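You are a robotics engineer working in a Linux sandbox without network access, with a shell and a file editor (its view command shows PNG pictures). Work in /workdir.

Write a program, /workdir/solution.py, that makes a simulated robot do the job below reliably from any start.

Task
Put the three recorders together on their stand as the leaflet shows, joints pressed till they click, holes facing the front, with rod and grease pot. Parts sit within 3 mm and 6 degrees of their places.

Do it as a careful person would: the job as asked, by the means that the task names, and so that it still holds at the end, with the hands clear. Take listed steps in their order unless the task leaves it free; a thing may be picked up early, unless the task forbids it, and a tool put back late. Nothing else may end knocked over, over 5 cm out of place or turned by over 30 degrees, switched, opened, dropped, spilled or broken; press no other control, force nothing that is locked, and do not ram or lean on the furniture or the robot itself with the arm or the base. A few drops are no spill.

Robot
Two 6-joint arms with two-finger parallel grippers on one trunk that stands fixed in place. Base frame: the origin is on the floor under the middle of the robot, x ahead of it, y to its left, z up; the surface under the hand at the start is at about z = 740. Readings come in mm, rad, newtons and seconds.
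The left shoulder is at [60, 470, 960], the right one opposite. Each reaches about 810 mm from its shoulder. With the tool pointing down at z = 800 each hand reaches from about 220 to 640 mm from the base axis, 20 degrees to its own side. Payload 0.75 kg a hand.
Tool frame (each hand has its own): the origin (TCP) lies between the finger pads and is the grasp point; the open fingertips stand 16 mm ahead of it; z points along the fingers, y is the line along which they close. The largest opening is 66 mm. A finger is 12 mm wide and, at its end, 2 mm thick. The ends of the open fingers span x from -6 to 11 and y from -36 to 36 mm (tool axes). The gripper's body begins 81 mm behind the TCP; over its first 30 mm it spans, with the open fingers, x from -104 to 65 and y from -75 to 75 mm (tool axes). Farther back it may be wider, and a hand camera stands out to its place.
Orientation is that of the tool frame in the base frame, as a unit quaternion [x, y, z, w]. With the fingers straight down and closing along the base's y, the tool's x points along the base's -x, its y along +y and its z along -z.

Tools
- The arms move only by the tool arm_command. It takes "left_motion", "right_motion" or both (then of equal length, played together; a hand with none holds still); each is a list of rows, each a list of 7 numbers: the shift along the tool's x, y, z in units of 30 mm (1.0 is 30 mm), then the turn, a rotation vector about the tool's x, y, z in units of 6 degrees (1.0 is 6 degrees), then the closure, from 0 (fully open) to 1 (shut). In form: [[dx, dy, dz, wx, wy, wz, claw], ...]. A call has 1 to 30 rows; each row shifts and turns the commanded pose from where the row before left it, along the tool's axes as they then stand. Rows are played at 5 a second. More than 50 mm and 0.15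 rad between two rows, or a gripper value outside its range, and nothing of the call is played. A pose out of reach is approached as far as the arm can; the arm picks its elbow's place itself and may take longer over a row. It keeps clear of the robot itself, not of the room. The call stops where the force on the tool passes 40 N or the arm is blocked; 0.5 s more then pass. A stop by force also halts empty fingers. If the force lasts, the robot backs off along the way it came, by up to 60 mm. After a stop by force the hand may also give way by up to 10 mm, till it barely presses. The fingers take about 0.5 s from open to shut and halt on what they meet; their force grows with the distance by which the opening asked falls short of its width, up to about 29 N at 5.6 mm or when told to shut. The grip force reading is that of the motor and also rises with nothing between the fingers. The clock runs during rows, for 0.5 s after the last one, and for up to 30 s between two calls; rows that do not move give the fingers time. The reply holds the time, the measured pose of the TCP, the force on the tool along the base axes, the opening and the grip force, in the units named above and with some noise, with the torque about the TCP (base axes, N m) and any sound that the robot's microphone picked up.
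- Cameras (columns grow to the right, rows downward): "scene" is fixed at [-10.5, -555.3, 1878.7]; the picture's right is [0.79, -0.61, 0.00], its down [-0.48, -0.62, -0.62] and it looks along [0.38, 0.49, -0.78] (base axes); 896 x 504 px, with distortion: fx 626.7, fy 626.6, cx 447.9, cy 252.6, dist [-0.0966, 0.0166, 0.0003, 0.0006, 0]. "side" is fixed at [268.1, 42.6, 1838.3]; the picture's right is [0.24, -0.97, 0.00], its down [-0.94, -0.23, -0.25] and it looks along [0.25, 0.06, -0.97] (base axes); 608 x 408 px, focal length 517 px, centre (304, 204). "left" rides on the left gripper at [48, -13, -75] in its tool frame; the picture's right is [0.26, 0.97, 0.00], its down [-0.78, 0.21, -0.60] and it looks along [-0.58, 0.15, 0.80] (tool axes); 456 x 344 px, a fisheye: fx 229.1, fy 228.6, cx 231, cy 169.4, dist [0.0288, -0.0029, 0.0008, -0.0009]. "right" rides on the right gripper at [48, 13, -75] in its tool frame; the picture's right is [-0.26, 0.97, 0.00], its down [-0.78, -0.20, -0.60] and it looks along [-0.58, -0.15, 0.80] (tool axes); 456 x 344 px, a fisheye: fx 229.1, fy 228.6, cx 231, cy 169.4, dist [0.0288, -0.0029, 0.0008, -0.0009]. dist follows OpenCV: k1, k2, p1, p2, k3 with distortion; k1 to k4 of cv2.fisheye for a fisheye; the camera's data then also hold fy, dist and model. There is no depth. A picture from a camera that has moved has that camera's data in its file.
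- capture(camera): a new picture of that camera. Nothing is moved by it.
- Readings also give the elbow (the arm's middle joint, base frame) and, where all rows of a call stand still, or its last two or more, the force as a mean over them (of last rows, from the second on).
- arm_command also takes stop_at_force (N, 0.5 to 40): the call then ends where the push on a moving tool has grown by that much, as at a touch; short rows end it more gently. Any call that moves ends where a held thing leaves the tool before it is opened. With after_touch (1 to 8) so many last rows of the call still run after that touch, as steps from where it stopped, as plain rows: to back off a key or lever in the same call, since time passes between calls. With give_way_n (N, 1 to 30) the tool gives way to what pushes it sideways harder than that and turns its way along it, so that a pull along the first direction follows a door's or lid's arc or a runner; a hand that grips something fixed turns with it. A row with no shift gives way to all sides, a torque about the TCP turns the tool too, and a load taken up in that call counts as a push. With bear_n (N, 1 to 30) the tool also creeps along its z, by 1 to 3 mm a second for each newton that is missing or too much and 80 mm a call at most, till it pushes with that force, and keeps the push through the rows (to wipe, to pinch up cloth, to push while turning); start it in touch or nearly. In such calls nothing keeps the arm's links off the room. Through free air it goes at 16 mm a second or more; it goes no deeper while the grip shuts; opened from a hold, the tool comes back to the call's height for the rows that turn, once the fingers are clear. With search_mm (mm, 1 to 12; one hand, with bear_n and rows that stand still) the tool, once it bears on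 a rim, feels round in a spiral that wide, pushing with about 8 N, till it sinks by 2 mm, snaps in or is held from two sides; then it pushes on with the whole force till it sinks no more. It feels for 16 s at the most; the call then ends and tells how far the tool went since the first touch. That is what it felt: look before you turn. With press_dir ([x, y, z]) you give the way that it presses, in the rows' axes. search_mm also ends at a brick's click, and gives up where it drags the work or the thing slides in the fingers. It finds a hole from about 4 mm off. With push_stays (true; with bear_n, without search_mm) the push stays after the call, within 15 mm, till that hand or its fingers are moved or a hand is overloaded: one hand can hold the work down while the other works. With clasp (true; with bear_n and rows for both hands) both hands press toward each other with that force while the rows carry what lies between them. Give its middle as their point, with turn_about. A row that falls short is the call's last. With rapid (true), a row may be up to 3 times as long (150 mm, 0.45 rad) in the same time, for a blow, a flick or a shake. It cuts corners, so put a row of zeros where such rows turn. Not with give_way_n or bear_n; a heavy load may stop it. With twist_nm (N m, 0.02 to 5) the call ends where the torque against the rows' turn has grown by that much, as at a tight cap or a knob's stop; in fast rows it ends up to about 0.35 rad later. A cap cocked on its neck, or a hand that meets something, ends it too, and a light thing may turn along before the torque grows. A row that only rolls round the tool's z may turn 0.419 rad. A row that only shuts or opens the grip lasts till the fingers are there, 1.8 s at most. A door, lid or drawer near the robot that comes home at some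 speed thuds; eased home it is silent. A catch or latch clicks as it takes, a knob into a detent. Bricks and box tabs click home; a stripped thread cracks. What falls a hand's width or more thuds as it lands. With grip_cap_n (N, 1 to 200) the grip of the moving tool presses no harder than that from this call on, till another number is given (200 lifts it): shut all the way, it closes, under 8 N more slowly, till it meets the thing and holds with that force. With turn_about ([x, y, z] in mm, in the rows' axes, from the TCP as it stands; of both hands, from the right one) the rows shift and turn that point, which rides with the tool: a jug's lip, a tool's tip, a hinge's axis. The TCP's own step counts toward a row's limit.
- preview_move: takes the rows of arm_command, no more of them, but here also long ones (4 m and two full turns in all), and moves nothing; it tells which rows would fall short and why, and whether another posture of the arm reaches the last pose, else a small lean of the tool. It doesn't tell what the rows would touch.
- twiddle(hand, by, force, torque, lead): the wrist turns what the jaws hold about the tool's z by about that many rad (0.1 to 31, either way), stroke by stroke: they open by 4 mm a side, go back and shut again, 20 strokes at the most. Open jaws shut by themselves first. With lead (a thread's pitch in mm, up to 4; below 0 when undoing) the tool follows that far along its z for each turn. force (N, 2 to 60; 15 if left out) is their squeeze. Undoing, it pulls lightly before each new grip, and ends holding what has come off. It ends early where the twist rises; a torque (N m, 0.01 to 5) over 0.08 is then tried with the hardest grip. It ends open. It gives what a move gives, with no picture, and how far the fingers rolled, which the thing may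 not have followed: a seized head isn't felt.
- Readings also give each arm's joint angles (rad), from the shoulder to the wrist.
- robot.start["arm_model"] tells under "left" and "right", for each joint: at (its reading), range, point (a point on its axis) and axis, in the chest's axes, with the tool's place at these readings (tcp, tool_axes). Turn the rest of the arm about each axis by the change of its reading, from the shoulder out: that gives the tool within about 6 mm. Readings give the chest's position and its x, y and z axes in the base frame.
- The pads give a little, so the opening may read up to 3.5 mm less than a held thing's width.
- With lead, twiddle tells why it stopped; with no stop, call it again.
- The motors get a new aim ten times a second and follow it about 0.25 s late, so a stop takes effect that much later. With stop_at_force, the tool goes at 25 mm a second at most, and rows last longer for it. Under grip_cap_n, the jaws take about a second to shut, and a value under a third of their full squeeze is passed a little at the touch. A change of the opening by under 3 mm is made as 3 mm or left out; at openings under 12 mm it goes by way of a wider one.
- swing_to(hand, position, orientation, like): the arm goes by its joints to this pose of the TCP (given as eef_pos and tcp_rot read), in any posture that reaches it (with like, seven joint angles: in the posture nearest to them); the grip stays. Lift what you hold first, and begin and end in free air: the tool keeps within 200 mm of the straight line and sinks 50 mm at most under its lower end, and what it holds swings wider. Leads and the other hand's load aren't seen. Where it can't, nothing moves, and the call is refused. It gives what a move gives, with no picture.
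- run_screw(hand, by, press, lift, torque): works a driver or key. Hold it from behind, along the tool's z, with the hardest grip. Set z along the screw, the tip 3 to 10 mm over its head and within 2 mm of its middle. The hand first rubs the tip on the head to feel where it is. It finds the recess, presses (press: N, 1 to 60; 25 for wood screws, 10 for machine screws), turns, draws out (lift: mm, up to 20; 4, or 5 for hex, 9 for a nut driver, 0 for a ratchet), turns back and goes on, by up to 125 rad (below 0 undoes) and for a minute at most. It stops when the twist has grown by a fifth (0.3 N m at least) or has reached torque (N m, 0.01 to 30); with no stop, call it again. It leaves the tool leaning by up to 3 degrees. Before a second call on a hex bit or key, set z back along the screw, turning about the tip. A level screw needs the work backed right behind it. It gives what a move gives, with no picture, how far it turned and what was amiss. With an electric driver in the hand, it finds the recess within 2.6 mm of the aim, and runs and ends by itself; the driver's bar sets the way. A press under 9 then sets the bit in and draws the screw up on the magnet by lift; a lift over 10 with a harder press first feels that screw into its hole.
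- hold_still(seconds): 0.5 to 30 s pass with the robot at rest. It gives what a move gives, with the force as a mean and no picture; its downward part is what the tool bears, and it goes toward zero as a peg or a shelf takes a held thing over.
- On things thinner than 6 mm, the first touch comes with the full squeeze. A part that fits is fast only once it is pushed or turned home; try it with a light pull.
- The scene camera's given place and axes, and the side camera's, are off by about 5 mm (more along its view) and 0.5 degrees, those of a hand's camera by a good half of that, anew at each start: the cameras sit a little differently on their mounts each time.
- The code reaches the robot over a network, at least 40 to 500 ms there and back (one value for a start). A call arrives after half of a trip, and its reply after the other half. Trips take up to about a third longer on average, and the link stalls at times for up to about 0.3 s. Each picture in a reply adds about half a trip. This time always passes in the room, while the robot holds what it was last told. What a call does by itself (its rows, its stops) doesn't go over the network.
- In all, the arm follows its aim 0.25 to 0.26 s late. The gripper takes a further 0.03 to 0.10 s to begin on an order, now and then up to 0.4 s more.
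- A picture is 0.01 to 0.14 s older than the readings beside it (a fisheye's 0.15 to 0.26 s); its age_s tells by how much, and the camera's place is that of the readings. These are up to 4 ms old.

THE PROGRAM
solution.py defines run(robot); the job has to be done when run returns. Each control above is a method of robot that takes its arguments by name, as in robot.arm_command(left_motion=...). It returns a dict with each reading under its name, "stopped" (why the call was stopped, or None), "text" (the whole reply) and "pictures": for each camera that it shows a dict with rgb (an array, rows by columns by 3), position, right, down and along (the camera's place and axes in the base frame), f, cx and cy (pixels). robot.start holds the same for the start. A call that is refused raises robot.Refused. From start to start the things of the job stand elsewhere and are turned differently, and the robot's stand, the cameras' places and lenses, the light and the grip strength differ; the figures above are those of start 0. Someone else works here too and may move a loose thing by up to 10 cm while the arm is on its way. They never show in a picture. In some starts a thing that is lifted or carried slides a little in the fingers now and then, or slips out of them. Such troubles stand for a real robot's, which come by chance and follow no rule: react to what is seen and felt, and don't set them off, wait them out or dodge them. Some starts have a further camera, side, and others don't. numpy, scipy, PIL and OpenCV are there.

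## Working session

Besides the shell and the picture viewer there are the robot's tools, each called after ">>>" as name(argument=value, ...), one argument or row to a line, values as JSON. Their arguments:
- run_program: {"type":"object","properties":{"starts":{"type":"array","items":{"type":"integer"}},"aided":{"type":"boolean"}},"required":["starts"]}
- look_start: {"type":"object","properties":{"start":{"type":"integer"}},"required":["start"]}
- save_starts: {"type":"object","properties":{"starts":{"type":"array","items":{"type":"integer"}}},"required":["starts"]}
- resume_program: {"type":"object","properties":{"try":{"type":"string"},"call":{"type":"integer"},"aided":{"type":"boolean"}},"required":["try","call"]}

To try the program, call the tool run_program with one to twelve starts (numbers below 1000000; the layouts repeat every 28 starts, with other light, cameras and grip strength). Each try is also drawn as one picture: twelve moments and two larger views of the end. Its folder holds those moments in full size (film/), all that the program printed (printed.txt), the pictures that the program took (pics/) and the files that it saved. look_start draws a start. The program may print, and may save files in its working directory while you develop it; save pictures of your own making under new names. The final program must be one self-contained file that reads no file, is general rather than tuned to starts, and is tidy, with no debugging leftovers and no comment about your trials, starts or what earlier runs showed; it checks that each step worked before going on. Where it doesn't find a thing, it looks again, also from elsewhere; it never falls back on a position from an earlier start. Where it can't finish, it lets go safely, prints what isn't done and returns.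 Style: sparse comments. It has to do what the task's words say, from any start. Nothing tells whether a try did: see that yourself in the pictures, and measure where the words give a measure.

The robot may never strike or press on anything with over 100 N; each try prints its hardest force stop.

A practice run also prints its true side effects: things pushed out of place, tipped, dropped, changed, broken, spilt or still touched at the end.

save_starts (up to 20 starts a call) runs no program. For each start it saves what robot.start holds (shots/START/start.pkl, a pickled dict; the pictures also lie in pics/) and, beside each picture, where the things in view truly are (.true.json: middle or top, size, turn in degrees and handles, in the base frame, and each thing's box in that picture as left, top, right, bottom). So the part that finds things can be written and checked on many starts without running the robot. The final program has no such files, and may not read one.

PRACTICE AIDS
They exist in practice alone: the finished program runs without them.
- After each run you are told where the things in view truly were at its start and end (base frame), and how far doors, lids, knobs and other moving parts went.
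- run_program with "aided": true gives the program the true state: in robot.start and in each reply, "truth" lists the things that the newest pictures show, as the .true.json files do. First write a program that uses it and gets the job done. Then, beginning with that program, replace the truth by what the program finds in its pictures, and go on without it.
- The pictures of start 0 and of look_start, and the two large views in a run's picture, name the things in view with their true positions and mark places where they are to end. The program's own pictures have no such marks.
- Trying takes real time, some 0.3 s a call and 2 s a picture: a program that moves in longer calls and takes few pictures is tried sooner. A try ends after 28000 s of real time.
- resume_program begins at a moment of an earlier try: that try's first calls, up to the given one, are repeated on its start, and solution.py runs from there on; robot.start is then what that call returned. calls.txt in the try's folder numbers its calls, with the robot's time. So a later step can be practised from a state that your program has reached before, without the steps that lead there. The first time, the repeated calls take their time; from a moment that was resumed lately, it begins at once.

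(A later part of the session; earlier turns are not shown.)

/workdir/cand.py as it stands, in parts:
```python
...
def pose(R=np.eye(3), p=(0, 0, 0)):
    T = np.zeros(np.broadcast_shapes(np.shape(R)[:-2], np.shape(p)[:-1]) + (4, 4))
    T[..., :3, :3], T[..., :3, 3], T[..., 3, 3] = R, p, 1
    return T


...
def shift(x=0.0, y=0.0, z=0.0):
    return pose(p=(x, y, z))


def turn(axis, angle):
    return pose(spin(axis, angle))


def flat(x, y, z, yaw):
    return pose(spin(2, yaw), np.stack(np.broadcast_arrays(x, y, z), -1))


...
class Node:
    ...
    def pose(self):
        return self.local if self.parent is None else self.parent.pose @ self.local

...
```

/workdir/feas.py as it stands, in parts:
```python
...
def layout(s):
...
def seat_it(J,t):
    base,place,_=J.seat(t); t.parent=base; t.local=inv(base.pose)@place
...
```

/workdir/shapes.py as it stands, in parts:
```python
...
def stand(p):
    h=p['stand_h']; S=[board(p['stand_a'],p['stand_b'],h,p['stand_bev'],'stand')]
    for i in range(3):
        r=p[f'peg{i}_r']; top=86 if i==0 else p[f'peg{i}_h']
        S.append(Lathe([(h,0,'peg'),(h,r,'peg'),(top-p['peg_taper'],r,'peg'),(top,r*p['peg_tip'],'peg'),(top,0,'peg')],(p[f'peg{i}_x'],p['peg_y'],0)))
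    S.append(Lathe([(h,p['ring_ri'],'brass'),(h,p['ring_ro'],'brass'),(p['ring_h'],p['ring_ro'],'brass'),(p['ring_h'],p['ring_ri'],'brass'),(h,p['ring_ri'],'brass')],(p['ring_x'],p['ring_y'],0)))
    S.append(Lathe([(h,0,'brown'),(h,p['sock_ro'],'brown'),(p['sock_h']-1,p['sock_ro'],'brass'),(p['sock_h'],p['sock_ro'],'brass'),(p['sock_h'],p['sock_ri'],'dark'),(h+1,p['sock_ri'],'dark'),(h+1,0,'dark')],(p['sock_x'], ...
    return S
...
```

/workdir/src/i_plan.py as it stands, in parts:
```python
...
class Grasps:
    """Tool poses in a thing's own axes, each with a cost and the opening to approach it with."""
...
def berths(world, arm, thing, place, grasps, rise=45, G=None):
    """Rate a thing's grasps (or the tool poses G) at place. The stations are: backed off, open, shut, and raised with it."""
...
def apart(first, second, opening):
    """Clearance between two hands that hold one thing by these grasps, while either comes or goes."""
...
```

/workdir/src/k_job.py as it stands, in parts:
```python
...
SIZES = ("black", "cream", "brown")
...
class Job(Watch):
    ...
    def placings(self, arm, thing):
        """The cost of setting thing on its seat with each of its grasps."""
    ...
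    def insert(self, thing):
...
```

```bash
cd /workdir && cat src/dev.py; cat src/j_watch.py | sed -n 1,140p
```

```text
"""Development helpers: not part of the final program."""
from h_motion import *
import pickle,time,sys; sys.path.insert(0,"/workdir")
np.set_printoptions(precision=2,suppress=True,linewidth=170)
NAMES={'recorder stand':'stand','long felted rest':'long rest','short felted rest':'short rest','cork grease pot':'pot','cleaning rod':'rod','recorder leaflet':'leaflet'}
def short(n): return NAMES.get(n,n.replace(' joint',''))
def truths(lst): return {short(t['name']):t for t in lst or []}
def seed(W,T,s=1.0):
    T=dict(T)
    for r,(size,things) in RESTS.items():
        for n,(x,y,*_) in things.items():
            if r not in T and n in T: T[r]=dict(yaw=T[n]['yaw'],centre=np.array(T[n]['centre'])-spin(2,T[n]['yaw']*DEG)@(x,y,0))
    T.setdefault('leaflet',dict(centre=(795,190,0),yaw=-90))
    for n,th in W.things.items():
        if n in T and (n in('stand','pot','leaflet') or 'rest' in n or 'foot' in n):
            t=T[n]; W.put(th,None,flat(t['centre'][0],t['centre'][1],740,t['yaw']*DEG),spread((s,s,0.05),(0.02,0.02,s/2)))
    for r,(size,things) in RESTS.items():
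        for n,(x,y,*_) in things.items():
            th=W.things[n]; W.put(th,W.things[r],pose(spin(0,-np.pi/2),(x,y-th.length/2,CRADLE_Z)),spread((0.3,0.3,0.7),(0.2,0.2,1)))
def overlay(W,view,scale=2,spacing=2,gain=1.0,robot=False):
    C=W.cameras[view.camera].pose; scene=W.scene(view.camera)
    E=Edges(view,C,scene,range(len(W.placed())),spacing)
    im=cv2.resize(np.clip(view.rgb*gain,0,255).astype(np.uint8),None,fx=scale,fy=scale,interpolation=cv2.INTER_CUBIC)
    for p in (E.pixels+0.5)*scale-0.5: im[int(round(p[1])),int(round(p[0]))]=(0,255,0)
    if robot:
        for solids,T in scene[len(W.placed()):]:
            for s in solids:
                P=apply(T,s.outline((C[:3,3]-T[:3,3])@T[:3,:3],2/view.lens.f[0])[0]); P=P[(P-C[:3,3])@C[:3,2]>5]
                px=view.project(C,P); px=px[view.inside(px)]
                for p in (px+0.5)*scale-0.5: im[int(round(p[1])),int(round(p[0]))]=(255,0,255)
    return im
def look_pose(target,az,el,dist,up=True):
    d=-(heading(az)*np.cos(el)+EZ*np.sin(el))
    cam=np.array(target)-d*dist
    u=unit(EZ-d*d[2])*(1 if up else -1)
    a=np.arctan2(48,91)
    z=d*np.cos(a)+u*np.sin(a); x=u*np.cos(a)-d*np.sin(a)
    return tool_pose(cam,z,x)@shift(-48,0,75)
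class Spy:
    """wraps the robot, logs all calls"""
    def __init__(self,robot):
        self.r=robot; self.start=robot.start; self.Refused=robot.Refused; self.log=[]; self.n=0; self.truth=truths(robot.start.get('truth'))
    def __getattr__(self,name):
        def f(**kw):
            r=getattr(self.r,name)(**kw); self.n+=1
            self.truth.update(truths(r.get('truth')))
            self.last=r; self.log.append((name,kw,{k:v for k,v in r.items() if k not in('pictures','truth')})); return r
        return f
    def save(self): pickle.dump(dict(start=self.start,log=self.log),open('log.pkl','wb'))
from k_job import *
from mont import montage
import gzip,traceback
import k_job,j_watch
def tprint(*w): print(*w); trace('!!',*w)
k_job.print=j_watch.print=tprint
class DevJob(Job):
    """Job with truth comparison, picture overlays and checkpoints"""
    def __init__(self,robot):
        super().__init__(Spy(robot)); self.base=0
    def look(self,camera,fine=False):
        W=self.world; reps=[]; fit=W.fit
        W.fit=lambda *a: (reps.append(fit(*a)),reps[-1])[1]
        try: super().look(camera,fine)
        finally: del W.fit
        seen=[t for t,(k,f) in reps[0].items() if f>=0.35 and k>=12]
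        v=self.view; rep=reps[0]; n=self.base+self.robot.n
        cv2.imwrite('ov_%04d_%s.jpg'%(n,camera),overlay(W,v,2 if camera in HANDS else 1,3)[...,::-1],[1,85])
        T=truths(self.robot.last.get('truth'))
        held=[a.load for a in self.arms.values() if a.load]
        with open('looks.pkl','ab') as f: pickle.dump(dict(n=n,camera=camera,picture=self.robot.last['pictures'][camera],C=W.cameras[camera].pose,
            poses={t.name:t.pose for t in W.placed()},robot=[T for _,T in W.scene(camera)[len(W.placed()):]],truth=T,held=[t.name for t in held],seen=[t.name for t in seen]),f)
        trace('#%d %s'%(n,camera),' '.join('%s:%d/%.1f'%(t.name,k,f) for t,(k,f) in rep.items() if f<0.35 and k>20 or t in held),*[self.err(t,T) for t in held])
        return seen
    drops={}; shows=(); weak=(); noways=0
    def travel(self,arm,goal,path=None):
        try: super().travel(arm,goal,path)
        except NoWay:
            self.goal=goal; trace('NOWAY',arm.name,np.round(arm.q,2),np.round(goal,2),Room(self.world,arm).clear(np.array([arm.q,goal])))
            self.checkpoint('noway%d'%(self.base+self.robot.n))
            raise
    def pick(self,thing):
        super().pick(thing)
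        how=self.drops.pop(thing.name,None); arm=thing.parent
        if how:
            if how=='carry':
                goal=self.free_places(arm,thing,inv(thing.local),shift(z=90)@pose(thing.pose[:3,:3]))
                k=np.argmin(goal[0]+np.linalg.norm(goal[1][:,:3,3]-thing.pose[:3,3],axis=1)/50); self.go(arm,goal[2][k])
            trace('DROP',thing.name,np.round(thing.middle)); self.grip(arm,min(arm.gap+14,66)); self.glide(arm,arm.pose@shift(z=-30)); self.grip(arm,0)
    def gauge(self,thing,within):
        if thing.name in self.shows and thing.parent in self.arms.values():
            self.shows=[n for n in self.shows if n!=thing.name]; self.unsettle(thing,1); return
        return super().gauge(thing,within)
    def press(self,arm,T,give,rim=np.inf):
        weak=arm.load is not None and arm.load.name in self.weak
        k_job.FIRM=12.1 if weak else 33.0
        try: return super().press(arm,T,give,rim)
        finally: k_job.FIRM=33.0
    def err(self,t,T=None):
        T=T if T is not None else self.robot.truth
        if t.name not in T or not t.known: return '-'
        tilt=np.arccos(np.clip(t.pose[2,2],-1,1))/DEG
        g=self.stand.middle-self.robot.truth['stand']['centre'] if self.stand.known and 'stand' in self.robot.truth and t is not self.stand else 0
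        return '[%s %s tilt %.1f/%s yaw %.1f/%s]'%(t.name,np.round(t.middle-T[t.name]['centre']-g,1),tilt,T[t.name].get('tilt'),yaw_of(t.pose)/DEG,T[t.name].get('yaw'))
    def checkpoint(self,tag):
        pl=vars(self).pop("plumb",None); r=self.robot; n=self.base+r.n; self.robot=None; b=self.base; self.base=n; v=self.view; self.view=None; rp=self.reply; self.reply={}
        pickle.dump(self,open('cp_%s.pkl'%tag.replace(' ','_'),'wb')); self.robot=r; self.base=b; self.view=v; self.reply=rp; pl and setattr(self,"plumb",pl)
        trace('== checkpoint',tag,'call',n,'clock',self.reply['clock'],'cpu %.0f'%time.process_time(),self.err(self.stand),*[self.err(t) for t in self.done if t.colour==tag.split()[0]])
def resume(robot,path):
    J=pickle.load(open(path,'rb')); J.robot=Spy(robot); J.reply=robot.start; J.world.note(robot.start)
    for a in J.arms.values(): vars(a).setdefault('trail',[]); vars(a).setdefault('balked',0)
    return J
import os
def start_number(): return int(os.getcwd().split('start')[-1])
def full(robot,path=None,stop=None,**tests):
    J=resume(robot,path) if path else DevJob(robot); vars(J).update(tests)
    if stop: k_job.ORDER=ORDER[:ORDER.index(stop)+1]; J.plumb=lambda w:None
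    try:
        try:
            if not path: J.survey(); J.checkpoint('survey')
            J.assemble()
        except Trouble as e: tprint(e)
        J.withdraw(); J.report()
    except Exception: traceback.print_exc(file=sys.stdout); trace(traceback.format_exc())
    finally: J.robot.save()
def looks(path):
    with open(path+'/looks.pkl','rb') as f:
        while True:
            try: yield pickle.load(f)
            except EOFError: return
def rodtruth(J):
    T=J.robot.truth; r=T['rod']; s=T['stand']
    return 'TRUE off %s tilt %s z %s'%(np.round((spin(2,-s['yaw']*DEG)@(np.array(r['centre'])-s['centre']))[:2]-SOCKET,1),r['tilt'],r['centre'][2])
def topple(J):
    rod=J.things['rod']; grasps=Grasps(rod,[(0.93*rod.length,0),(0.82*rod.length,0.3)])
    _,arm,_,k,before=J.choose_turn([rod],{rod:grasps},0)
    J.close_in(arm,rod,grasps,k,before)
    T=moved(arm.pose,heading(J.rng.uniform(0,6.3))*5.5); J.glide(arm,T,0.1); J.settle(arm,T,tries=2)
    J.seated(rod,True); J.let_go(arm,rod)
def rodtest(robot,path,n=4,tilts=(0.85,)):
    J=resume(robot,path); rod=J.things['rod']
    try:
        for k in range(n+1):
            try:
                off,doubt=J.lean(rod); d=np.linalg.norm(off)
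                tprint('  lean %.1f +- %.2f'%(d,doubt),np.round((off@J.stand.pose[:3,:3])[:2],1),rodtruth(J),'call',J.base+J.robot.n)
                if k<n: J.tip_back(rod,off)
            except Trouble as e: tprint(e)
    except Exception: traceback.print_exc(file=sys.stdout)
    finally: J.robot.save()
def plumbtest(robot,path):
    J=resume(robot,path); J.leaning=0.0; lean=J.lean
    def told(rod):
        off,doubt=lean(rod); tprint('  lean %.1f +- %.2f'%(np.linalg.norm(off),doubt),np.round((off@J.stand.pose[:3,:3])[:2],1),rodtruth(J),'call',J.base+J.robot.n); return off,doubt
    J.lean=told; k_job.NUDGES=4
    try: topple(J); J.plumb(); J.withdraw(); J.report()
    except Exception: traceback.print_exc(file=sys.stdout)
class StackJob(DevJob):
    budget=46
    def capture(self,camera):
        v=super().capture(camera)
        if getattr(self,'focus',None) and 'cream' not in self.focus:
            t=self.things[self.focus]; more=[self.robot.capture(camera=camera)['pictures'][camera] for _ in range(3)]
            self.pending=dict(n=self.robot.n,thing=t.name,first=v.rgb.astype(np.uint8),more=more)
        return v
    def look(self,camera):
        self.pending=None; seen=super().look(camera)
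        if self.pending:
            with open('stacks.pkl','ab') as f: pickle.dump(self.pending,f)
            self.budget-=1
            if self.budget<0: raise RuntimeError('enough')
        return seen
def stacktest(robot):
    J=StackJob(robot)
    try:
        J.survey(); J.checkpoint('survey')
        for n in ('black foot','brown foot'):
            J.budget=22
            try: J.install(J.things[n]); J.checkpoint(n); J.trim(n.split()[0])
            except RuntimeError as e: print(e)
            J.focus=None
    except Exception: traceback.print_exc(file=sys.stdout)
from i_plan import *

# ---------------------------------------------------------------- looking

BOARDS = ("leaflet", "long rest", "short rest", "stand")
LYING = pose(spin(0, -np.pi / 2))
ANY_ROLL = np.full(len(ROLLS), 1 / len(ROLLS))
SPOTS = ((480, 500), (480, -300), (480, 100), (380, 330), (380, -130), (620, 480), (620, -280), (400, 650), (400, -470), (650, 100))


def reading_distance(thing):
    return 125 if thing.kind == "head" else 125 * SCALES[thing.colour][0] + 25


def faint(thing):
    """Whether a joint's marks are dark holes in dark wood."""
    return thing.kind != "head" and thing.colour != "cream"


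class Watch(Driver):
    """Finds the things and keeps track of them."""

    def __init__(self, robot):
        super().__init__(robot)
        self.things, self.arms = self.world.things, self.world.arms
        self.stand = self.things["stand"]
        self.fixed = sorted(set(self.world.cameras) - set(HANDS))
        self.view, self.fruitless = None, 0

    def other(self, arm):
        return next(a for a in self.arms.values() if a is not arm)

    def free_arms(self):
        return [arm for arm in self.arms.values() if arm.load is None]

    def built(self, colour):
        return [thing for thing in self.things.values() if thing.colour == colour and thing.within(self.stand)]

    def missing(self):
        return [t for t in sorted(self.things.values(), key=lambda t: -t.reach) if t.local is None]

    def park(self, arm):
        side = np.sign(arm.chain.base[1, 3])
        goal = arm.nominal.inverse(tool_pose((190, side * 250, 1090), -EZ, -heading(-side * 0.9)))[0]
        if np.abs(arm.q - goal).max() > 0.15:
            self.travel(arm, goal)

    def go(self, arm, goal):
        """Travel, after getting the other arm out of the way if need be."""
        other, path = self.other(arm), None
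        if other.load is None:
            direct = np.linspace(arm.q, goal, 12)
            if (Room(self.world, arm).clear(direct) < np.minimum(30, Room(self.world, arm, alone=True).clear(direct)))[1:].any():
                self.park(other)
            path = self.way_to(arm, goal)
            if path is None:
                self.park(other)
        self.travel(arm, goal, path)

    def peek(self, views, fine=False):
        """Look from the first of these (arm, posture) that there is a way to. Returns its arm."""
        for arm, q in views[:3]:
            try:
                self.go(arm, q)
            except NoWay:
                continue
            if arm.load is None and arm.closure:
                self.grip(arm, OPENING)
            self.look(arm.name, fine)
            return arm
        return None

    def candidates(self, survey, area):
        """Likely poses of a thing on the table, each with its score and doubt."""
        thing, found = survey.thing, []
        yaws = np.arange(-120, -59, 10) if thing.name == "leaflet" else np.arange(0, 360, 15)
        ways = [(np.eye(4), yaws if thing.name in BOARDS else [0], spread((6, 6, 0.05), (0.02, 0.02, 3)))] if thing.stands else []
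        if thing.fallen:
            ways += [(shift(0, -thing.length / 2, z) @ LYING, yaws, spread((6, 6, 2), (8, 0.1, 5))) for z in (0.9 * thing.radius, CRADLE_Z)]
            ways += [(shift(z=thing.length) @ turn(0, np.pi), *ways[0][1:])] * thing.stands
        for resting, yaws, doubt in ways:
            A = adjoint(inv(resting))
            for score, (x, y, yaw) in survey.search(resting, np.array(yaws) * DEG, area):
                T = flat(x, y, TABLE_Z, yaw) @ resting
                raised = np.r_[unit(apply(inv(T), survey.eye) - thing.centre), 0, 0, 0] * 12 * thing.fallen
                found.append((score, T, A @ np.diag(doubt ** 2) @ A.T + np.outer(raised, raised)))
        found.sort(key=lambda f: -f[0])
        return [f for f in found[:3] if f[0] > max(0.15, found[0][0] - 0.15)]

    def locate(self, view, thing, area=None):
        """Search a picture for a thing on the table, and put it there if its edges bear that out."""
        world, survey = self.world, Survey(self.world, view, thing)
        area = area or (((720, 960), (-150, 450)) if thing.name == "leaflet" else ((270, 800), (-540, 740)))
        found = self.candidates(survey, area)
        if found and thing.local is None:
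            thing.last = found[0][1][:3, 3]
        if view.camera in self.fixed and thing.name not in BOARDS and not thing.known:
            trace("hint", view.camera, thing.name, [(round(f[0], 2), f[1][:2, 3]) for f in found])
            return False
        if thing is self.stand:
            found = [(score, T @ turn(2, a), doubt) for score, T, doubt in found[:2] for a in (0, np.pi)]
        before = thing.parent, thing.local, world.P.copy()
        rating, least = (survey.rating(thing.pose), np.prod(world.rehearse(view, thing))) if thing.known else (-1, 0)
        best = None
        for score, T, doubt in found:
            world.put(thing, None, T, doubt)
            count, share = world.rehearse(view, thing)
            trace("locate", view.camera, thing.name, "%.2f" % score, T[:2, 3], "%.0f" % (yaw_of(T) / DEG), count, "%.2f" % share, "was %.2f %.0f" % (rating, least))
            enough = 0.7 if thing.name == "leaflet" else 0.9
            if score > rating + 0.15 and score + share > enough and share >= 0.35 and count >= 12 and count * share > least:
                best, least = (T, doubt), count * share
        thing.parent, thing.local, world.P = before
        if best is None:
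            return False
        world.put(thing, None, *best)
        world.fit(view, {t for t in world.placed() if t.within(thing)})
        thing.doubted = False
        if thing.colour in SCALES:
            thing.belief = ANY_ROLL
        return True

    def face_round(self, view):
        """The stand's board looks the same from both ends: let its pegs decide."""
        borne = []
        for _ in range(2):
            self.stand.local = self.stand.local @ turn(2, np.pi)
            borne.append(self.world.rehearse(view, self.stand))
        if np.prod(borne[0]) > np.prod(borne[1]) + 6 and borne[0][1] > 0.5:
            trace("FLIP", borne)
            self.world.put(self.stand, None, self.stand.local @ turn(2, np.pi), spread((4, 4, 0.05), (0.02, 0.02, 2)))
            self.world.fit(view, {self.stand})

    def look(self, camera, fine=False):
        """Take a picture and learn from it."""
        self.view = view = self.capture(camera, fine)
        held = {arm.load: arm.load.local for arm in self.arms.values() if arm.load is not None}
        report = self.world.fit(view)
        for thing, (count, share) in list(report.items()):
            if share >= 0.35 and count >= 25:
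                thing.doubted = False
```

```bash
cd /workdir && cat > /tmp/potg.py <<'EOF'
import sys,time; sys.path.insert(0,'/workdir')
from feas import *
k_job.trace=lambda *a: print('    ',*a)
J,T=layout(21)
for c in SIZES: seat_it(J,J.things[c+' foot'])
pot=J.things['pot']; pot.fallen=True
print(J.stand.pose[:3,3], pot.length, pot.radius)
pot.parent=None; pot.local=flat(616,250,740,0)@shift(z=pot.length)@turn(0,np.pi)
G=J.grasps[pot]=Grasps(pot)
for a in J.arms.values():
    pl=J.placings(a,pot); pk=berths(J.world,a,pot,pot.pose,G)[0]
    print(a.name,'placing',{(round(h,1),t):round(pl[(G.height==h)&(G.tilt==t)].min(),1) for h,t in sorted(set(zip(G.height,G.tilt))) if np.isfinite(pl[(G.height==h)&(G.tilt==t)].min())})
    print(a.name,'pick',{(round(h,1),t):round(pk[(G.height==h)&(G.tilt==t)].min(),1) for h,t in sorted(set(zip(G.height,G.tilt))) if np.isfinite(pk[(G.height==h)&(G.tilt==t)].min())})
for t0 in (-90,-75,-60,-45):
    k=np.where(G.tilt==t0)[0][0]
    sp=apart(np.repeat(G.poses[k][None],len(G.poses),0),G.poses,G.opening)
    print(t0,{t:round(sp[G.tilt==t].max(),1) for t in sorted(set(G.tilt))})
EOF
python3 /tmp/potg.py; sed -n 1,139p src/d_parts.py | grep -n -i pot
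```

```text
[501. 156. 740.] 20.605 14.9
left placing {(np.float64(17.5), np.int64(30)): np.float64(5.2), (np.float64(17.5), np.int64(38)): np.float64(5.7), (np.float64(17.5), np.int64(45)): np.float64(3.9), (np.float64(17.5), np.int64(52)): np.float64(4.1), (np.float64(17.5), np.int64(60)): np.float64(3.3), (np.float64(17.5), np.int64(68)): np.float64(2.3), (np.float64(17.5), np.int64(75)): np.float64(3.0), (np.float64(17.5), np.int64(82)): np.float64(4.8)}
left pick {(np.float64(3.1), np.int64(-82)): np.float64(3.8), (np.float64(3.1), np.int64(-75)): np.float64(2.2), (np.float64(3.1), np.int64(-68)): np.float64(3.2), (np.float64(3.1), np.int64(-60)): np.float64(6.3)}
right placing {}
right pick {}
-90 {np.int64(-90): np.float64(-67.0), np.int64(-82): np.float64(-41.8), np.int64(-75): np.float64(-31.2), np.int64(-68): np.float64(-31.8), np.int64(-60): np.float64(-31.9), np.int64(-52): np.float64(-25.2), np.int64(-45): np.float64(-21.2), np.int64(-38): np.float64(-13.2), np.int64(-30): np.float64(-7.3), np.int64(30): np.float64(13.2), np.int64(38): np.float64(13.1), np.int64(45): np.float64(13.1), np.int64(52): np.float64(13.1), np.int64(60): np.float64(13.1), np.int64(68): np.float64(13.1), np.int64(75): np.float64(13.1), np.int64(82): np.float64(13.2), np.int64(90): np.float64(13.3)}
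-75 {np.int64(-90): np.float64(-30.9), np.int64(-82): np.float64(-31.4), np.int64(-75): np.float64(-31.9), np.int64(-68): np.float64(-27.0), np.int64(-60): np.float64(-21.2), np.int64(-52): np.float64(-13.1), np.int64(-45): np.float64(-7.3), np.int64(-38): np.float64(-7.4), np.int64(-30): np.float64(-6.9), np.int64(30): np.float64(11.2), np.int64(38): np.float64(11.3), np.int64(45): np.float64(11.2), np.int64(52): np.float64(11.3), np.int64(60): np.float64(10.9), np.int64(68): np.float64(11.0), np.int64(75): np.float64(11.0), np.int64(82): np.float64(11.1), np.int64(90): np.float64(11.1)}
-60 {np.int64(-90): np.float64(-27.4), np.int64(-82): np.float64(-25.2), np.int64(-75): np.float64(-21.2), np.int64(-68): np.float64(-13.2), np.int64(-60): np.float64(-7.3), np.int64(-52): np.float64(-7.4), np.int64(-45): np.float64(-6.9), np.int64(-38): np.float64(-5.7), np.int64(-30): np.float64(-5.1), np.int64(30): np.float64(10.6), np.int64(38): np.float64(11.0), np.int64(45): np.float64(10.3), np.int64(52): np.float64(10.8), np.int64(60): np.float64(10.3), np.int64(68): np.float64(10.4), np.int64(75): np.float64(10.6), np.int64(82): np.float64(10.8), np.int64(90): np.float64(11.2)}
-45 {np.int64(-90): np.float64(-20.3), np.int64(-82): np.float64(-13.2), np.int64(-75): np.float64(-7.3), np.int64(-68): np.float64(-7.4), np.int64(-60): np.float64(-6.0), np.int64(-52): np.float64(-5.5), np.int64(-45): np.float64(-5.1), np.int64(-38): np.float64(-5.1), np.int64(-30): np.float64(-5.1), np.int64(30): np.float64(10.6), np.int64(38): np.float64(11.1), np.int64(45): np.float64(11.6), np.int64(52): np.float64(12.1), np.int64(60): np.float64(12.8), np.int64(68): np.float64(12.0), np.int64(75): np.float64(11.2), np.int64(82): np.float64(10.4), np.int64(90): np.float64(9.6)}
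66:def pot_shape():
67:    return [Lathe([(0, 0, "pot"), (0, 14.4, "pot"), (13.2, 14.4, "lid"), (13.2, 14.9, "lid"), (20.6, 14.9, "lid"), (20.6, 0, "lid")])]
103:    found = {"stand": stand_shape(), "leaflet": leaflet_shape(), "pot": pot_shape(), "rod": rod_shape()}
```

```bash
cd /workdir && sed -n 140,364p src/j_watch.py; ls runs | tail -12; ls runs/048_start161 | head; cat runs/048_start161/printed.txt | head -40
```

```text
                thing.doubted = False
            elif count >= 25 and thing.known and thing.name != "leaflet" and (thing is self.stand or not thing.within(self.stand)):
                report[thing] = self.refit(view, thing)
                if report[thing][1] < 0.35 and not any(thing.within(arm) for arm in self.arms.values()):
                    self.recheck(view, thing, share)
        for thing, before in held.items():
            slide = np.abs(gap_between(inv(before), inv(thing.local)) / spread(1, 1)).max()
            self.world.loosen(thing, spread(0, (0, 0, 0.5 * max(slide - 2.5, 0))))
        for thing, (count, share) in report.items():
            if share >= 0.35 and count >= 12 and thing.known and camera in HANDS and thing.colour in SCALES:
                self.read_marks(view, thing)

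    def refit(self, view, thing):
        """A thing's edges weren't found: see whether it has slid a little."""
        before = self.world.P.copy()
        if thing.parent in self.arms.values():
            self.unsettle(thing, 5)
        else:
            self.world.loosen(thing, spread((2.5, 2.5, 0), (0, 0, 1)) if thing.pose[2, 2] > 0.9 else spread((0.7, 0.7, 3), 0.5))
        count, share = self.world.fit(view, {thing}, 0.55).get(thing, (0, 0))
        if share < 0.55:
            self.world.P = before
        return count, share * (share >= 0.55)

    def recheck(self, view, thing, share):
        """A loose thing's edges weren't found nearby either: see whether it has been moved."""
        rating = Survey(self.world, view, thing).rating(thing.pose)
        trace("recheck", thing.name, round(rating, 2))
        x, y, _ = thing.middle
        if thing.parent is None and rating < 0.35:
            thing.doubted |= rating < 0.1 and share < 0.22
            self.locate(view, thing, ((x - 125, x + 125), (y - 125, y + 125)))
        elif rating < -0.3 and not thing.parent.doubted:
            thing.doubted = True

    def unsettle(self, thing, by, roll=2.0):
        """Allow for a held thing having slid in the fingers."""
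        A = adjoint(inv(thing.local))
        self.world.loosen(thing, A @ np.diag((by * spread((1.0, 0.2, 1.0), (0.4, 1.2, 0.4))) ** 2) @ A.T)
        self.world.loosen(thing, spread(0, (0, 0, roll * by)))

    def read_marks(self, view, thing):
        """Learn from a joint's holes which way it faces. thing.belief holds the odds until they are first found."""
        camera = self.world.cameras[view.camera]
        likeness, pixels = match_marks(view, camera.pose, self.world.scene(view.camera), thing)
        evidence = np.clip(25 * (likeness - 0.5), -3 * np.minimum(pixels / 180, 1) ** 2, 12) * np.minimum(pixels / 100, 1)
        if thing.belief is None and thing.within(self.stand) and evidence[np.abs(ROLLS) < 25 * DEG].max() < -1:
            thing.misses += 1
            trace("MISS", thing.name, thing.misses)
            if thing.misses > 1 and len(self.built(thing.colour)) == 1:
                thing.belief = ANY_ROLL
            elif thing.misses > 1 and thing.kind != "foot":
                self.world.loosen(self.things[thing.colour + " foot"], spread(0, (0, 0, 20)))
        if thing.belief is None:
            width = np.sqrt(self.world.doubt(thing, camera, thing.pose)[5, 5]) + 1.5 * DEG
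            odds = np.exp(evidence) * (np.exp(-0.5 * (ROLLS / width) ** 2) + 0.03 * np.exp(-np.abs(ROLLS) / (6 * DEG)))
        else:
            odds = thing.belief = thing.belief * np.exp(evidence) / (thing.belief @ np.exp(evidence))
        around = (odds.argmax() + np.arange(-3, 4)) % len(ROLLS)
        k = around[likeness[around].argmax()]
        beside = [k - 1, k, (k + 1) % len(ROLLS)]
        a, b, c = likeness[beside]
        if thing.name == getattr(self, "focus", None):
            trace("marks", thing.name, "px %.0f/%.0f at %.0f like %.2f odds %.2f" % (pixels[k], pixels.max(), ROLLS[k] / DEG, b, odds[around].sum() / odds.sum()))
        if evidence[k] < 3 or odds[around].sum() < 0.95 * odds.sum() or pixels[beside].min() < 0.5 * pixels[k] or b < max(a, c):
            return
        roll = ROLLS[k] + (a - c) / (a - 2 * b + c - 1e-9) * DEG
        if thing.belief is not None:
            self.world.reframe(thing, roll)
            self.world.loosen(thing, spread(0, (0, 0, 10)))
            thing.belief, roll = None, 0.0
        thing.misses = 0
        x, y, _ = apply(inv(thing.pose), camera.pose[:3, 3])
        z, across = np.mean([mark[0] for mark in marks(thing.colour, thing.kind)]), unit(np.array((-y, x)))
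        sideways = across @ self.world.doubt(thing, camera, thing.pose @ shift(z=z))[:2, :2] @ across
        variance = 0.5 + 225 / pixels[k] + max(sideways - 0.15 ** 2, 0) / (thing.solids[0].radius(z) * DEG) ** 2
        if thing.kind == "head":
            variance += 400 / pixels[k] + (np.arctan2(x, -y) / (20 * DEG)) ** 2 + (10 * max(0.9 - b, 0)) ** 2
        self.world.learn_roll(thing, camera, roll, np.sqrt(variance) * DEG)

    def sights(self, thing, belief, scope):
        """Close views of an upright joint, best first, given the odds of its rolls: (gain, arm, posture, roll that faces it)."""
        near, views = reading_distance(thing), []
        sides = yaw_of(thing.pose) - np.pi / 2 + np.array((-scope, scope))
        for arm in self.free_arms():
            point = apply(thing.pose, EZ * self.rng.choice([z for z, _, _ in marks(thing.colour, thing.kind)[-3:]]))
            cost, q, C = viewpoints(self.world, arm, point, (0.75 * near, 1.55 * near), (0, 50), 12, self.rng, 6000, sides, (-15, 30), 42)
            x, y, z = apply(inv(thing.pose), C[:, :3, 3] - point + thing.pose[:3, 3]).T
            side, distance = np.arctan2(x, -y), np.linalg.norm((x, y, z), axis=0)
            covered = belief / (1 + (wrap(ROLLS - side[:, None]) / ((28 if thing.kind == "head" else 36) * DEG)) ** 4)
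            sharp = np.minimum(near / distance, 1.15) ** 2 * np.hypot(x, y) / distance / (1 + 0.03 * cost + 0.03 * np.abs(q - arm.q).max(1))
            for k in np.argsort(-covered.sum(1) * sharp)[:40]:
                roll = side[k] + covered[k] @ wrap(ROLLS - side[k]) / covered[k].sum()
                shown = in_sight(self.world, arm, q[k], apply(thing.pose, mark_points(thing, roll)), 5).reshape(6, -1).all(0).mean()
                views.append((covered[k].sum() * sharp[k] * np.sqrt(shown), arm, q[k], side[k]))
        return sorted(views, key=lambda view: -view[0])

    def face(self, thing):
        """Look closely at the side of an upright joint where its holes most likely are. False if no such view is to be had."""
        views = self.sights(thing, np.abs(ROLLS) < DEG, 0.9) if thing.belief is None else self.sights(thing, thing.belief, np.pi)
        trace("face", thing.name, "held" if thing.parent in self.arms.values() else "stand" if thing.within(self.stand) else "table", *[("%.2f" % v[0], v[1].name) for v in views[:1]])
        least = 0.07 if thing.belief is not None else 0.35 if thing.parent in self.arms.values() or thing.kind == "foot" else 0.12
        self.focus = thing.name
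        arm = self.peek([(arm, q) for gain, arm, q, _ in views if gain > least], faint(thing))
        self.focus = None
        return arm is not None

    def show(self, thing):
        """Hold a joint up to the other hand's camera, in free air, to see which way it faces."""
        holder, n = thing.parent, 500
        arm, held = self.other(holder), inv(thing.local)
        scene = [(solids, inv(thing.pose) @ T) for solids, T in holder.scene()[:3]] + [(thing.solids, np.eye(4))]
        for _ in range(4):
            points = mark_points(thing, 0)
            side, rise, around, distance = self.rng.uniform((-0.8, -0.8, -np.pi, 0.8), (0.8, 0.8, np.pi, 1.4), (n, 4)).T
            facing = spin(2, side - np.pi / 2) @ spin(1, -np.pi / 2 - rise) @ spin(2, around)
            eyes = points[:, 2].mean() * EZ - facing[:, :, 2] * distance[:, None] * reading_distance(thing)
            G = pose(facing, eyes) @ turn(0, -12 * DEG) @ inv(self.world.cameras[arm.name].local)
            gain = (clearance(G, hand_balls(OPENING), scene, floor=False) > 15) * np.cos(side) * np.cos(rise) / distance ** 2
            for k in np.flatnonzero(gain):
                gain[k] *= (cast(scene, eyes[k], unit(points - eyes[k]))[0] > np.linalg.norm(points - eyes[k], axis=1) - 5).reshape(6, -1).all(0).mean()
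            for k in np.argsort(-gain)[:8]:
                q = meeting(self.world, thing, {holder.name: held, arm.name: G[k]}, self.rng)[1] if gain[k] else None
                if q:
                    trace("show", thing.name, "%.2f" % gain[k], np.round([side[k] / DEG, rise[k] / DEG]))
                    self.go(holder, q[holder.name][0])
                    self.go(arm, q[arm.name][0])
                    self.unsettle(thing, 0.7)
                    self.look(holder.name)
                    self.focus = thing.name
                    self.look(arm.name, faint(thing))
                    self.focus = None
                    break
            self.gauge(thing, 1.4 * DEG)
            if self.roll_doubt(thing) < 1.7 * DEG:
                break

    def roll_doubt(self, thing):
        return np.inf if thing.belief is not None else np.sqrt(self.world.doubt(thing, self.stand, thing.pose)[5, 5])

    def gauge(self, thing, within):
        """Look until it is known which way a joint faces; failing that, take the likeliest way."""
        for k in range(7):
            if not thing.known or self.roll_doubt(thing) < within or k >= 3 and thing.belief is None or not self.face(thing):
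                break
        if thing.known and thing.belief is not None:
            k = np.argmax(1 / (1 + (wrap(ROLLS - ROLLS[:, None]) / (40 * DEG)) ** 2) @ thing.belief)
            self.world.reframe(thing, ROLLS[k])
            thing.belief = np.roll(thing.belief, len(ROLLS) // 2 - k)

    def scan(self, things):
        for thing in things:
            if thing.local is None:
                self.locate(self.view, thing)

    def overlook(self, point):
        """Look down on a point of the table with a hand's camera. Returns whether that could be done."""
        for arm in sorted(self.arms.values(), key=lambda a: np.linalg.norm(a.chain.base[:3, 3] - point) + 1e3 * (a.load is not None)):
            cost, q, _ = viewpoints(self.world, arm, np.r_[point[:2], TABLE_Z], (250, 380), (45, 88), 32, self.rng, 600, above=(14, 22))
            if self.peek([(arm, q[k]) for k in np.argsort(cost + 0.4 * np.abs(q - arm.q).max(1) + self.rng.uniform(0, 1, len(q)))]):
                return True
        return False

    def find(self, things):
        """Look for things until all are found: where a picture last hinted at them, and all over the table."""
        for k, spot in enumerate(SPOTS * 2):
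            lost = [t for t in things if t.local is None]
            if not lost:
                return
            if k % len(SPOTS) == 0 and any(t.last is None or k for t in lost):
                for camera in self.fixed:
                    self.look(camera)
                    self.scan(lost)
            for thing in lost:
                if thing.local is None and thing.last is not None:
                    hint, thing.last = thing.last, None
                    if self.overlook(hint):
                        self.scan(lost)
            if any(t.local is None for t in lost) and self.overlook(np.r_[spot, TABLE_Z]):
                self.scan(lost)
        lost = [t.name for t in things if t.local is None]
        if lost:
            self.fruitless += 1
            raise (Trouble if self.fruitless < 3 else RuntimeError)("not found: " + ", ".join(lost))

    def review(self):
        """Make sure of every thing that is missing or that a picture has cast doubt on."""
        for thing in sorted(self.world.placed(), key=lambda t: -t.reach):
            for _ in range(2):
                if thing.doubted and thing.known:
                    self.overlook(thing.middle)
            if thing.doubted and thing.known:
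                trace("LOST", thing.name)
                thing.last, thing.fallen = thing.middle, thing.name not in BOARDS
                thing.parent, thing.local, thing.doubted = None, None, False
        self.find(self.missing())

    def calibrate(self, arm, boards, distances, elevations):
        """Look at the boards from the postures that tell most about the arm's errors."""
        world, camera = self.world, self.world.cameras[arm.name]
        for thing in boards:
            cost, q, C = viewpoints(world, arm, thing.middle, distances, elevations, 32, self.rng, 400)
            gain = []
            for posture, eye in zip(q, C):
                J = np.zeros((6, world.n))
                J[:, arm.at.start:arm.at.start + 12] = np.c_[arm.chain.jacobian(posture, np.zeros(3)), adjoint(arm.chain.base)]
                J[:, camera.at] = adjoint(eye)
                A = adjoint(pose(p=-thing.middle)) @ (J - thing.jacobian(world.n)) / spread(0.5, 0.15)[:, None]
                gain.append(np.linalg.slogdet(np.eye(6) + A @ world.P @ A.T)[1])
            if self.peek([(arm, q[k]) for k in np.argsort(cost - gain + 0.4 * np.abs(q - arm.q).max(1))]) and thing is self.stand:
                self.face_round(self.view)

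    def survey(self):
        for arm in self.arms.values():
            self.park(arm)
        for camera in self.fixed:
            self.look(camera)
            self.scan(self.missing())
        self.find([self.things[name] for name in BOARDS])
        rests = {arm: self.things["short rest" if hand == "left" else "long rest"] for hand, arm in self.arms.items()}
        for arm, rest in rests.items():
            self.calibrate(arm, [rest, self.stand], (270, 330), (55, 88))
        self.review()
        for arm, rest in rests.items():
            self.calibrate(arm, [rest, self.stand, self.stand], (180, 260), (35, 88))
047_start130
047_start158
048_start138
048_start142
048_start144
048_start152
048_start153
048_start154
048_start157
048_start159
048_start161
048_start186
calls.txt
film
film.png
pics
printed.txt
solution.py
swing_to was refused: it found no way there; nothing moved
the pot slipped out of the left hand
not found: pot
not found: pot
not found: pot
not found: pot
not found: pot
not found: pot
not found: pot
not found: pot
not found: pot
not found: pot
not found: pot
Stopped: gave up on the pot
Not in place: pot, black middle, cream middle, brown middle, rod, black head, cream head, brown head
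The rod's middle was not seen within 3 mm of its place.
```

```bash
cd /workdir && cat src/h_motion.py; sed -n 225,262p runs/048_start161/calls.txt | cut -c1-200
```

```text
from g_room import *

# ---------------------------------------------------------------- moving the arms

OPENING = 66.0
SAG = np.array([0, 0.12, 0.12, 0.5, 0.5, 0.5]) * DEG
FRICTION = np.array([0.12, 0.2, 0.1, 0.1, 0.1, 0.1]) * DEG
GIVE = np.array([0.3, 0.2, 0.22, 0.7, 0.7, 0.7]) * DEG


def trace(*words):
    with open("dev.txt", "a") as f:
        print("   ", *words, file=f)


class Trouble(Exception):
    """A step did not work."""


class NoWay(Trouble):
    """No clear way was found."""


def straight(A, B, step=4.0):
    """Poses along the straight way from A to B."""
    D = gap_between(A, B)
    n = int(max(np.linalg.norm(D[:3]), 150 * np.linalg.norm(D[3:])) / step) + 1
    return np.array([A @ twist(D * k / n) for k in range(n + 1)])


def unloaded(arm, q):
    """The aim that holds the arm's own weight at q."""
    return q - SAG * arm.nominal.weight(q)


def friction(arm, q):
    """How far a joint's aim has to lead before the joint turns."""
    return FRICTION + 0.08 * DEG * np.abs(arm.nominal.weight(q))


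class Driver:
    """Sends rows that allow for the arms' sag and friction, and keeps the world up to date."""

    def __init__(self, robot):
        self.robot = robot
        self.world = World(robot.start)
        self.rng = np.random.default_rng(0)
        self.reply, self.heard = robot.start, []

    def call(self, name, **arguments):
        try:
            self.reply = getattr(self.robot, name)(**arguments)
        except self.robot.Refused as refusal:
            raise Trouble(f"{name} was refused: {refusal}")
        self.world.note(self.reply)
        if self.reply.get("heard"):
            self.heard.append(self.reply["heard"])
            trace("heard", self.reply["heard"])
        if "out of reach" in self.reply["text"]:
            trace("SHORT", [l for l in self.reply["text"].split("\n") if "out of reach" in l])
        if self.reply.get("stopped"):
            trace("STOPPED", self.reply["stopped"])
        return self.reply

    def check_grip(self, arm):
        thing = arm.load
        if thing is not None and arm.closure == 1 and arm.gap < 0.4 * arm.span:
            self.world.hand_on(thing, None)
            arm.load, thing.last, thing.local, thing.fallen = None, thing.middle, None, True
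            raise Trouble(f"the {thing.name} slipped out of the {arm.name} hand")

    def capture(self, camera, fine=False):
        """A new picture. A fine one is the mean of as many as the camera's grain calls for."""
        def take():
            return self.robot.capture(camera=camera)["pictures"][camera]

        view = self.world.view(camera, take())
        count = min(int((view.grain() / 1.1) ** 2 + 0.5), 5) if fine else 1
        view.rgb = np.mean([view.rgb] + [take()["rgb"] for _ in range(count - 1)], 0, np.float32)
        return view

    def conclude(self, arm, aim):
        """Take stock after a move. Returns why it was stopped, if it was."""
        stopped = self.reply["stopped"] or ("out of reach" if "out of reach" in self.reply["text"] else None)
        arm.lean = (arm.q if stopped else aim) - unloaded(arm, arm.q)
        for each in self.world.arms.values():
            self.check_grip(each)
        return stopped

    def send(self, arm, aims, **options):
        """One call that takes the motors' aim through aims."""
        poses = arm.nominal.forward(np.array([unloaded(arm, arm.q) + arm.lean, *aims]))
        rows = []
        for A, B in zip(poses, poses[1:]):
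            step = gap_between(A, B)
            n = int(max(np.linalg.norm(step[:3]) / 49, np.linalg.norm(step[3:]) / 0.147)) + 1
            way = [A @ twist(step * k / n) for k in range(n + 1)]
            rows += [[*(gap_between(a, b) / spread(30, 6)), arm.closure] for a, b in zip(way, way[1:])]
        self.call("arm_command", **{arm.name + "_motion": rows}, **options)
        return self.conclude(arm, aims[-1])

    def play(self, arm, postures, swing=False):
        """Move through free air, leaning on each joint's friction in the direction that it turns."""
        before, lean, aims = arm.q, arm.lean, []
        for a, b in zip([before, *postures], postures):
            limit = friction(arm, b)
            lean = np.clip(lean + limit * (b - a) / (0.06 * DEG), -limit, limit)
            aims.append(unloaded(arm, b) + lean)
        if swing:
            T, like = arm.nominal.forward(aims[-1]), np.insert(aims[-1], 2, 0)
            self.call("swing_to", hand=arm.name, position=list(T[:3, 3]), orientation=list(Rotation.from_matrix(T[:3, :3]).as_quat()), like=list(like))
            stopped = self.conclude(arm, aims[-1])
        else:
            stopped = self.send(arm, aims)
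        slid = ((arm.q - before) * lean > 0.2 * DEG * limit) & (not stopped)
        arm.lean = np.where(slid, lean, np.clip(arm.lean, -limit, limit))
        for q in postures[:np.abs(np.array(postures) - arm.q).max(1).argmin() + 1]:
            if not arm.trail or np.abs(q - arm.trail[0]) @ REACHES > 30:
                arm.trail = [q, *arm.trail[:150]]
        if len(postures) > 8 or swing:
            trace("END", "swing" if swing else "rows", arm.name, "%.1f" % np.linalg.norm((arm.nominal.forward(postures[-1]) - arm.read)[:3, 3]), *np.round((arm.q - postures[-1]) / DEG, 2), *np.round(arm.nominal.weight(arm.q) - arm.nominal.weight(before), 2))
        return stopped

    def bear(self, arm, T, more):
        """In contact: steer towards the pose T and push down by so many newtons more."""
        torque = arm.chain.jacobian(arm.q, arm.pose[:3, 3])[2] * more / 1000
        aim = unloaded(arm, arm.q) + arm.lean
        step = self.postures(arm, T[None])[1] - arm.q - GIVE * torque
        return self.send(arm, [aim + step / 2] + [aim + step] * 3)

    def relax(self, arm):
        aim = unloaded(arm, arm.q)
        self.send(arm, [aim + arm.lean * share for share in np.linspace(1, 0, int(np.abs(arm.lean).max() / DEG) + 3)[1:]])

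    def follow(self, arm, path, pace=1.0):
        """Run along a chain of postures. Rows can't pass a straight wrist: that stretch is swung by the joints."""
        path = np.concatenate([np.linspace(a, b, int(np.abs(b - a).max() / 0.03) + 2)[1:] for a, b in zip(path, path[1:])])
        bent = np.flatnonzero(np.abs(path[:, 4]) > WRIST_BEND - 0.03)
        cuts = [b for a, b in zip(bent, bent[1:]) if path[a, 4] * path[b, 4] < 0]
        for k, piece in enumerate(np.split(path, cuts)):
            if k < len(cuts):
                piece = piece[:np.flatnonzero(np.abs(piece[:, 4]) > WRIST_BEND - 0.03)[-1] + 1]
            stopped = k and self.play(arm, piece[:1], swing=True) or self.run_along(arm, piece, pace)
            if stopped:
                return stopped
        return None

    def run_along(self, arm, path, pace):
        """Play close postures as rows, easing in and out. pace 1 is about 170 mm a second."""
        path = np.r_[[arm.q], path]
        poses = arm.nominal.forward(path)
        steps = np.array([gap_between(A, B) for A, B in zip(poses, poses[1:])])
        effort = np.max([np.linalg.norm(steps[:, :3], axis=1) / 34, np.linalg.norm(steps[:, 3:], axis=1) / 0.11,
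                         np.abs(np.diff(path, axis=0)).max(1) / 0.2], 0)
        way = np.r_[0, np.cumsum(effort + 1e-9)] / pace
        n = int(way[-1] + 2.5)
        speed = np.minimum(np.minimum(np.arange(n) + 1, n - np.arange(n)), 2.5)
        times = np.cumsum(speed) / speed.sum() * way[-1]
        postures = np.array([np.interp(times, way, joint) for joint in path.T]).T
        for chunk in np.array_split(postures, (n - 1) // 27 + 1):
            stopped = self.play(arm, chunk)
            if stopped:
                return stopped
            if np.abs(arm.q - chunk[-1]).max() > 0.3:
                return "off the planned way"
        return None

    def postures(self, arm, poses):
        """Postures along poses, on from the present one; small errors of the model cancel."""
        poses = poses @ inv(arm.pose) @ arm.chain.forward(arm.q)
        path = [arm.q]
        for T in poses:
            path.append(arm.chain.nearest(T, path[-1]))
        if arm.chain.slack(np.array(path)).min() < 0 or np.abs(np.diff(path, axis=0)).max() > 0.8:
            raise Trouble(f"the {arm.name} hand can't follow a straight line there")
        return path

    def glide(self, arm, T, pace=0.5):
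        return self.follow(arm, self.postures(arm, straight(arm.pose, T)), pace)

    def settle(self, arm, T, point=(0, 0, 0), within=0.7, tries=7):
        """Correct until point (in the tool) is where the tool pose T puts it."""
        for k in range(tries + 1):
            off = np.linalg.norm(apply(arm.pose, point) - apply(T, point)) + 20 * np.linalg.norm(gap_between(arm.pose, T)[3:])
            if off < within + 0.25 * k or k == tries:
                return off
            if self.play(arm, self.postures(arm, straight(arm.pose, T, 12)[1:])[1:]):
                raise Trouble(f"the {arm.name} hand met something")

    def way_to(self, arm, goal):
        """A clear way to a posture, or None. Rows can't bend a stretched elbow, so the joints do that first."""
        if arm.q[2] < ELBOW_BEND:
            trace("STRETCHED", arm.name, np.round(arm.q, 2))
            _, _, wrist, tool = arm.chain.links(arm.q)
            inward = unit(arm.chain.base[:3, 3] - wrist[:3, 3])
            self.play(arm, arm.chain.nearest(moved(tool, 6 * inward), arm.q)[None], swing=True)
        return Room(self.world, arm).route(arm.q, goal, self.rng, arm.trail)

    def travel(self, arm, goal, path=None):
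        """Go to a posture by a clear way."""
        for _ in range(3):
            path = path or self.way_to(arm, goal)
            if path is None:
                break
            stopped, path = self.follow(arm, path), None
            if not stopped:
                arm.balked = 0
                return
            trace("travel", arm.name, stopped)
        arm.balked += 1
        if arm.balked > 15:
            raise RuntimeError(f"the {arm.name} arm is boxed in")
        raise NoWay(f"no clear way for the {arm.name} arm")

    def grip(self, arm, gap, **options):
        arm.closure = float(np.clip(1 - gap / OPENING, 0, 1))
        self.call("arm_command", **{arm.name + "_motion": [[0] * 6 + [arm.closure]] * 3}, **options)
225 408.2 s arm_command
226 408.4 s capture
227 409.4 s arm_command
228 409.5 s capture
229 411.3 s arm_command
230 412.2 s arm_command
231 413.0 s arm_command
232 413.9 s arm_command
233 414.8 s arm_command
234 415.6 s arm_command
235 417.1 s arm_command
236 418.7 s arm_command
237 418.9 s capture
238 423.7 s arm_command
239 426.1 s arm_command
240 426.2 s capture
241 435.2 s arm_command
242 435.3 s capture
243 443.1 s arm_command
244 443.3 s capture
245 453.3 s arm_command
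246 453.5 s capture
247 459.5 s arm_command
248 459.6 s capture
249 463.4 s arm_command
250 463.6 s capture
251 472.6 s arm_command
252 472.8 s capture
253 478.4 s arm_command
254 478.5 s capture
255 489.8 s arm_command
256 489.9 s capture
257 495.0 s arm_command
258 495.2 s capture
259 503.2 s arm_command
260 503.4 s capture
261 507.6 s arm_command
262 507.8 s capture
```

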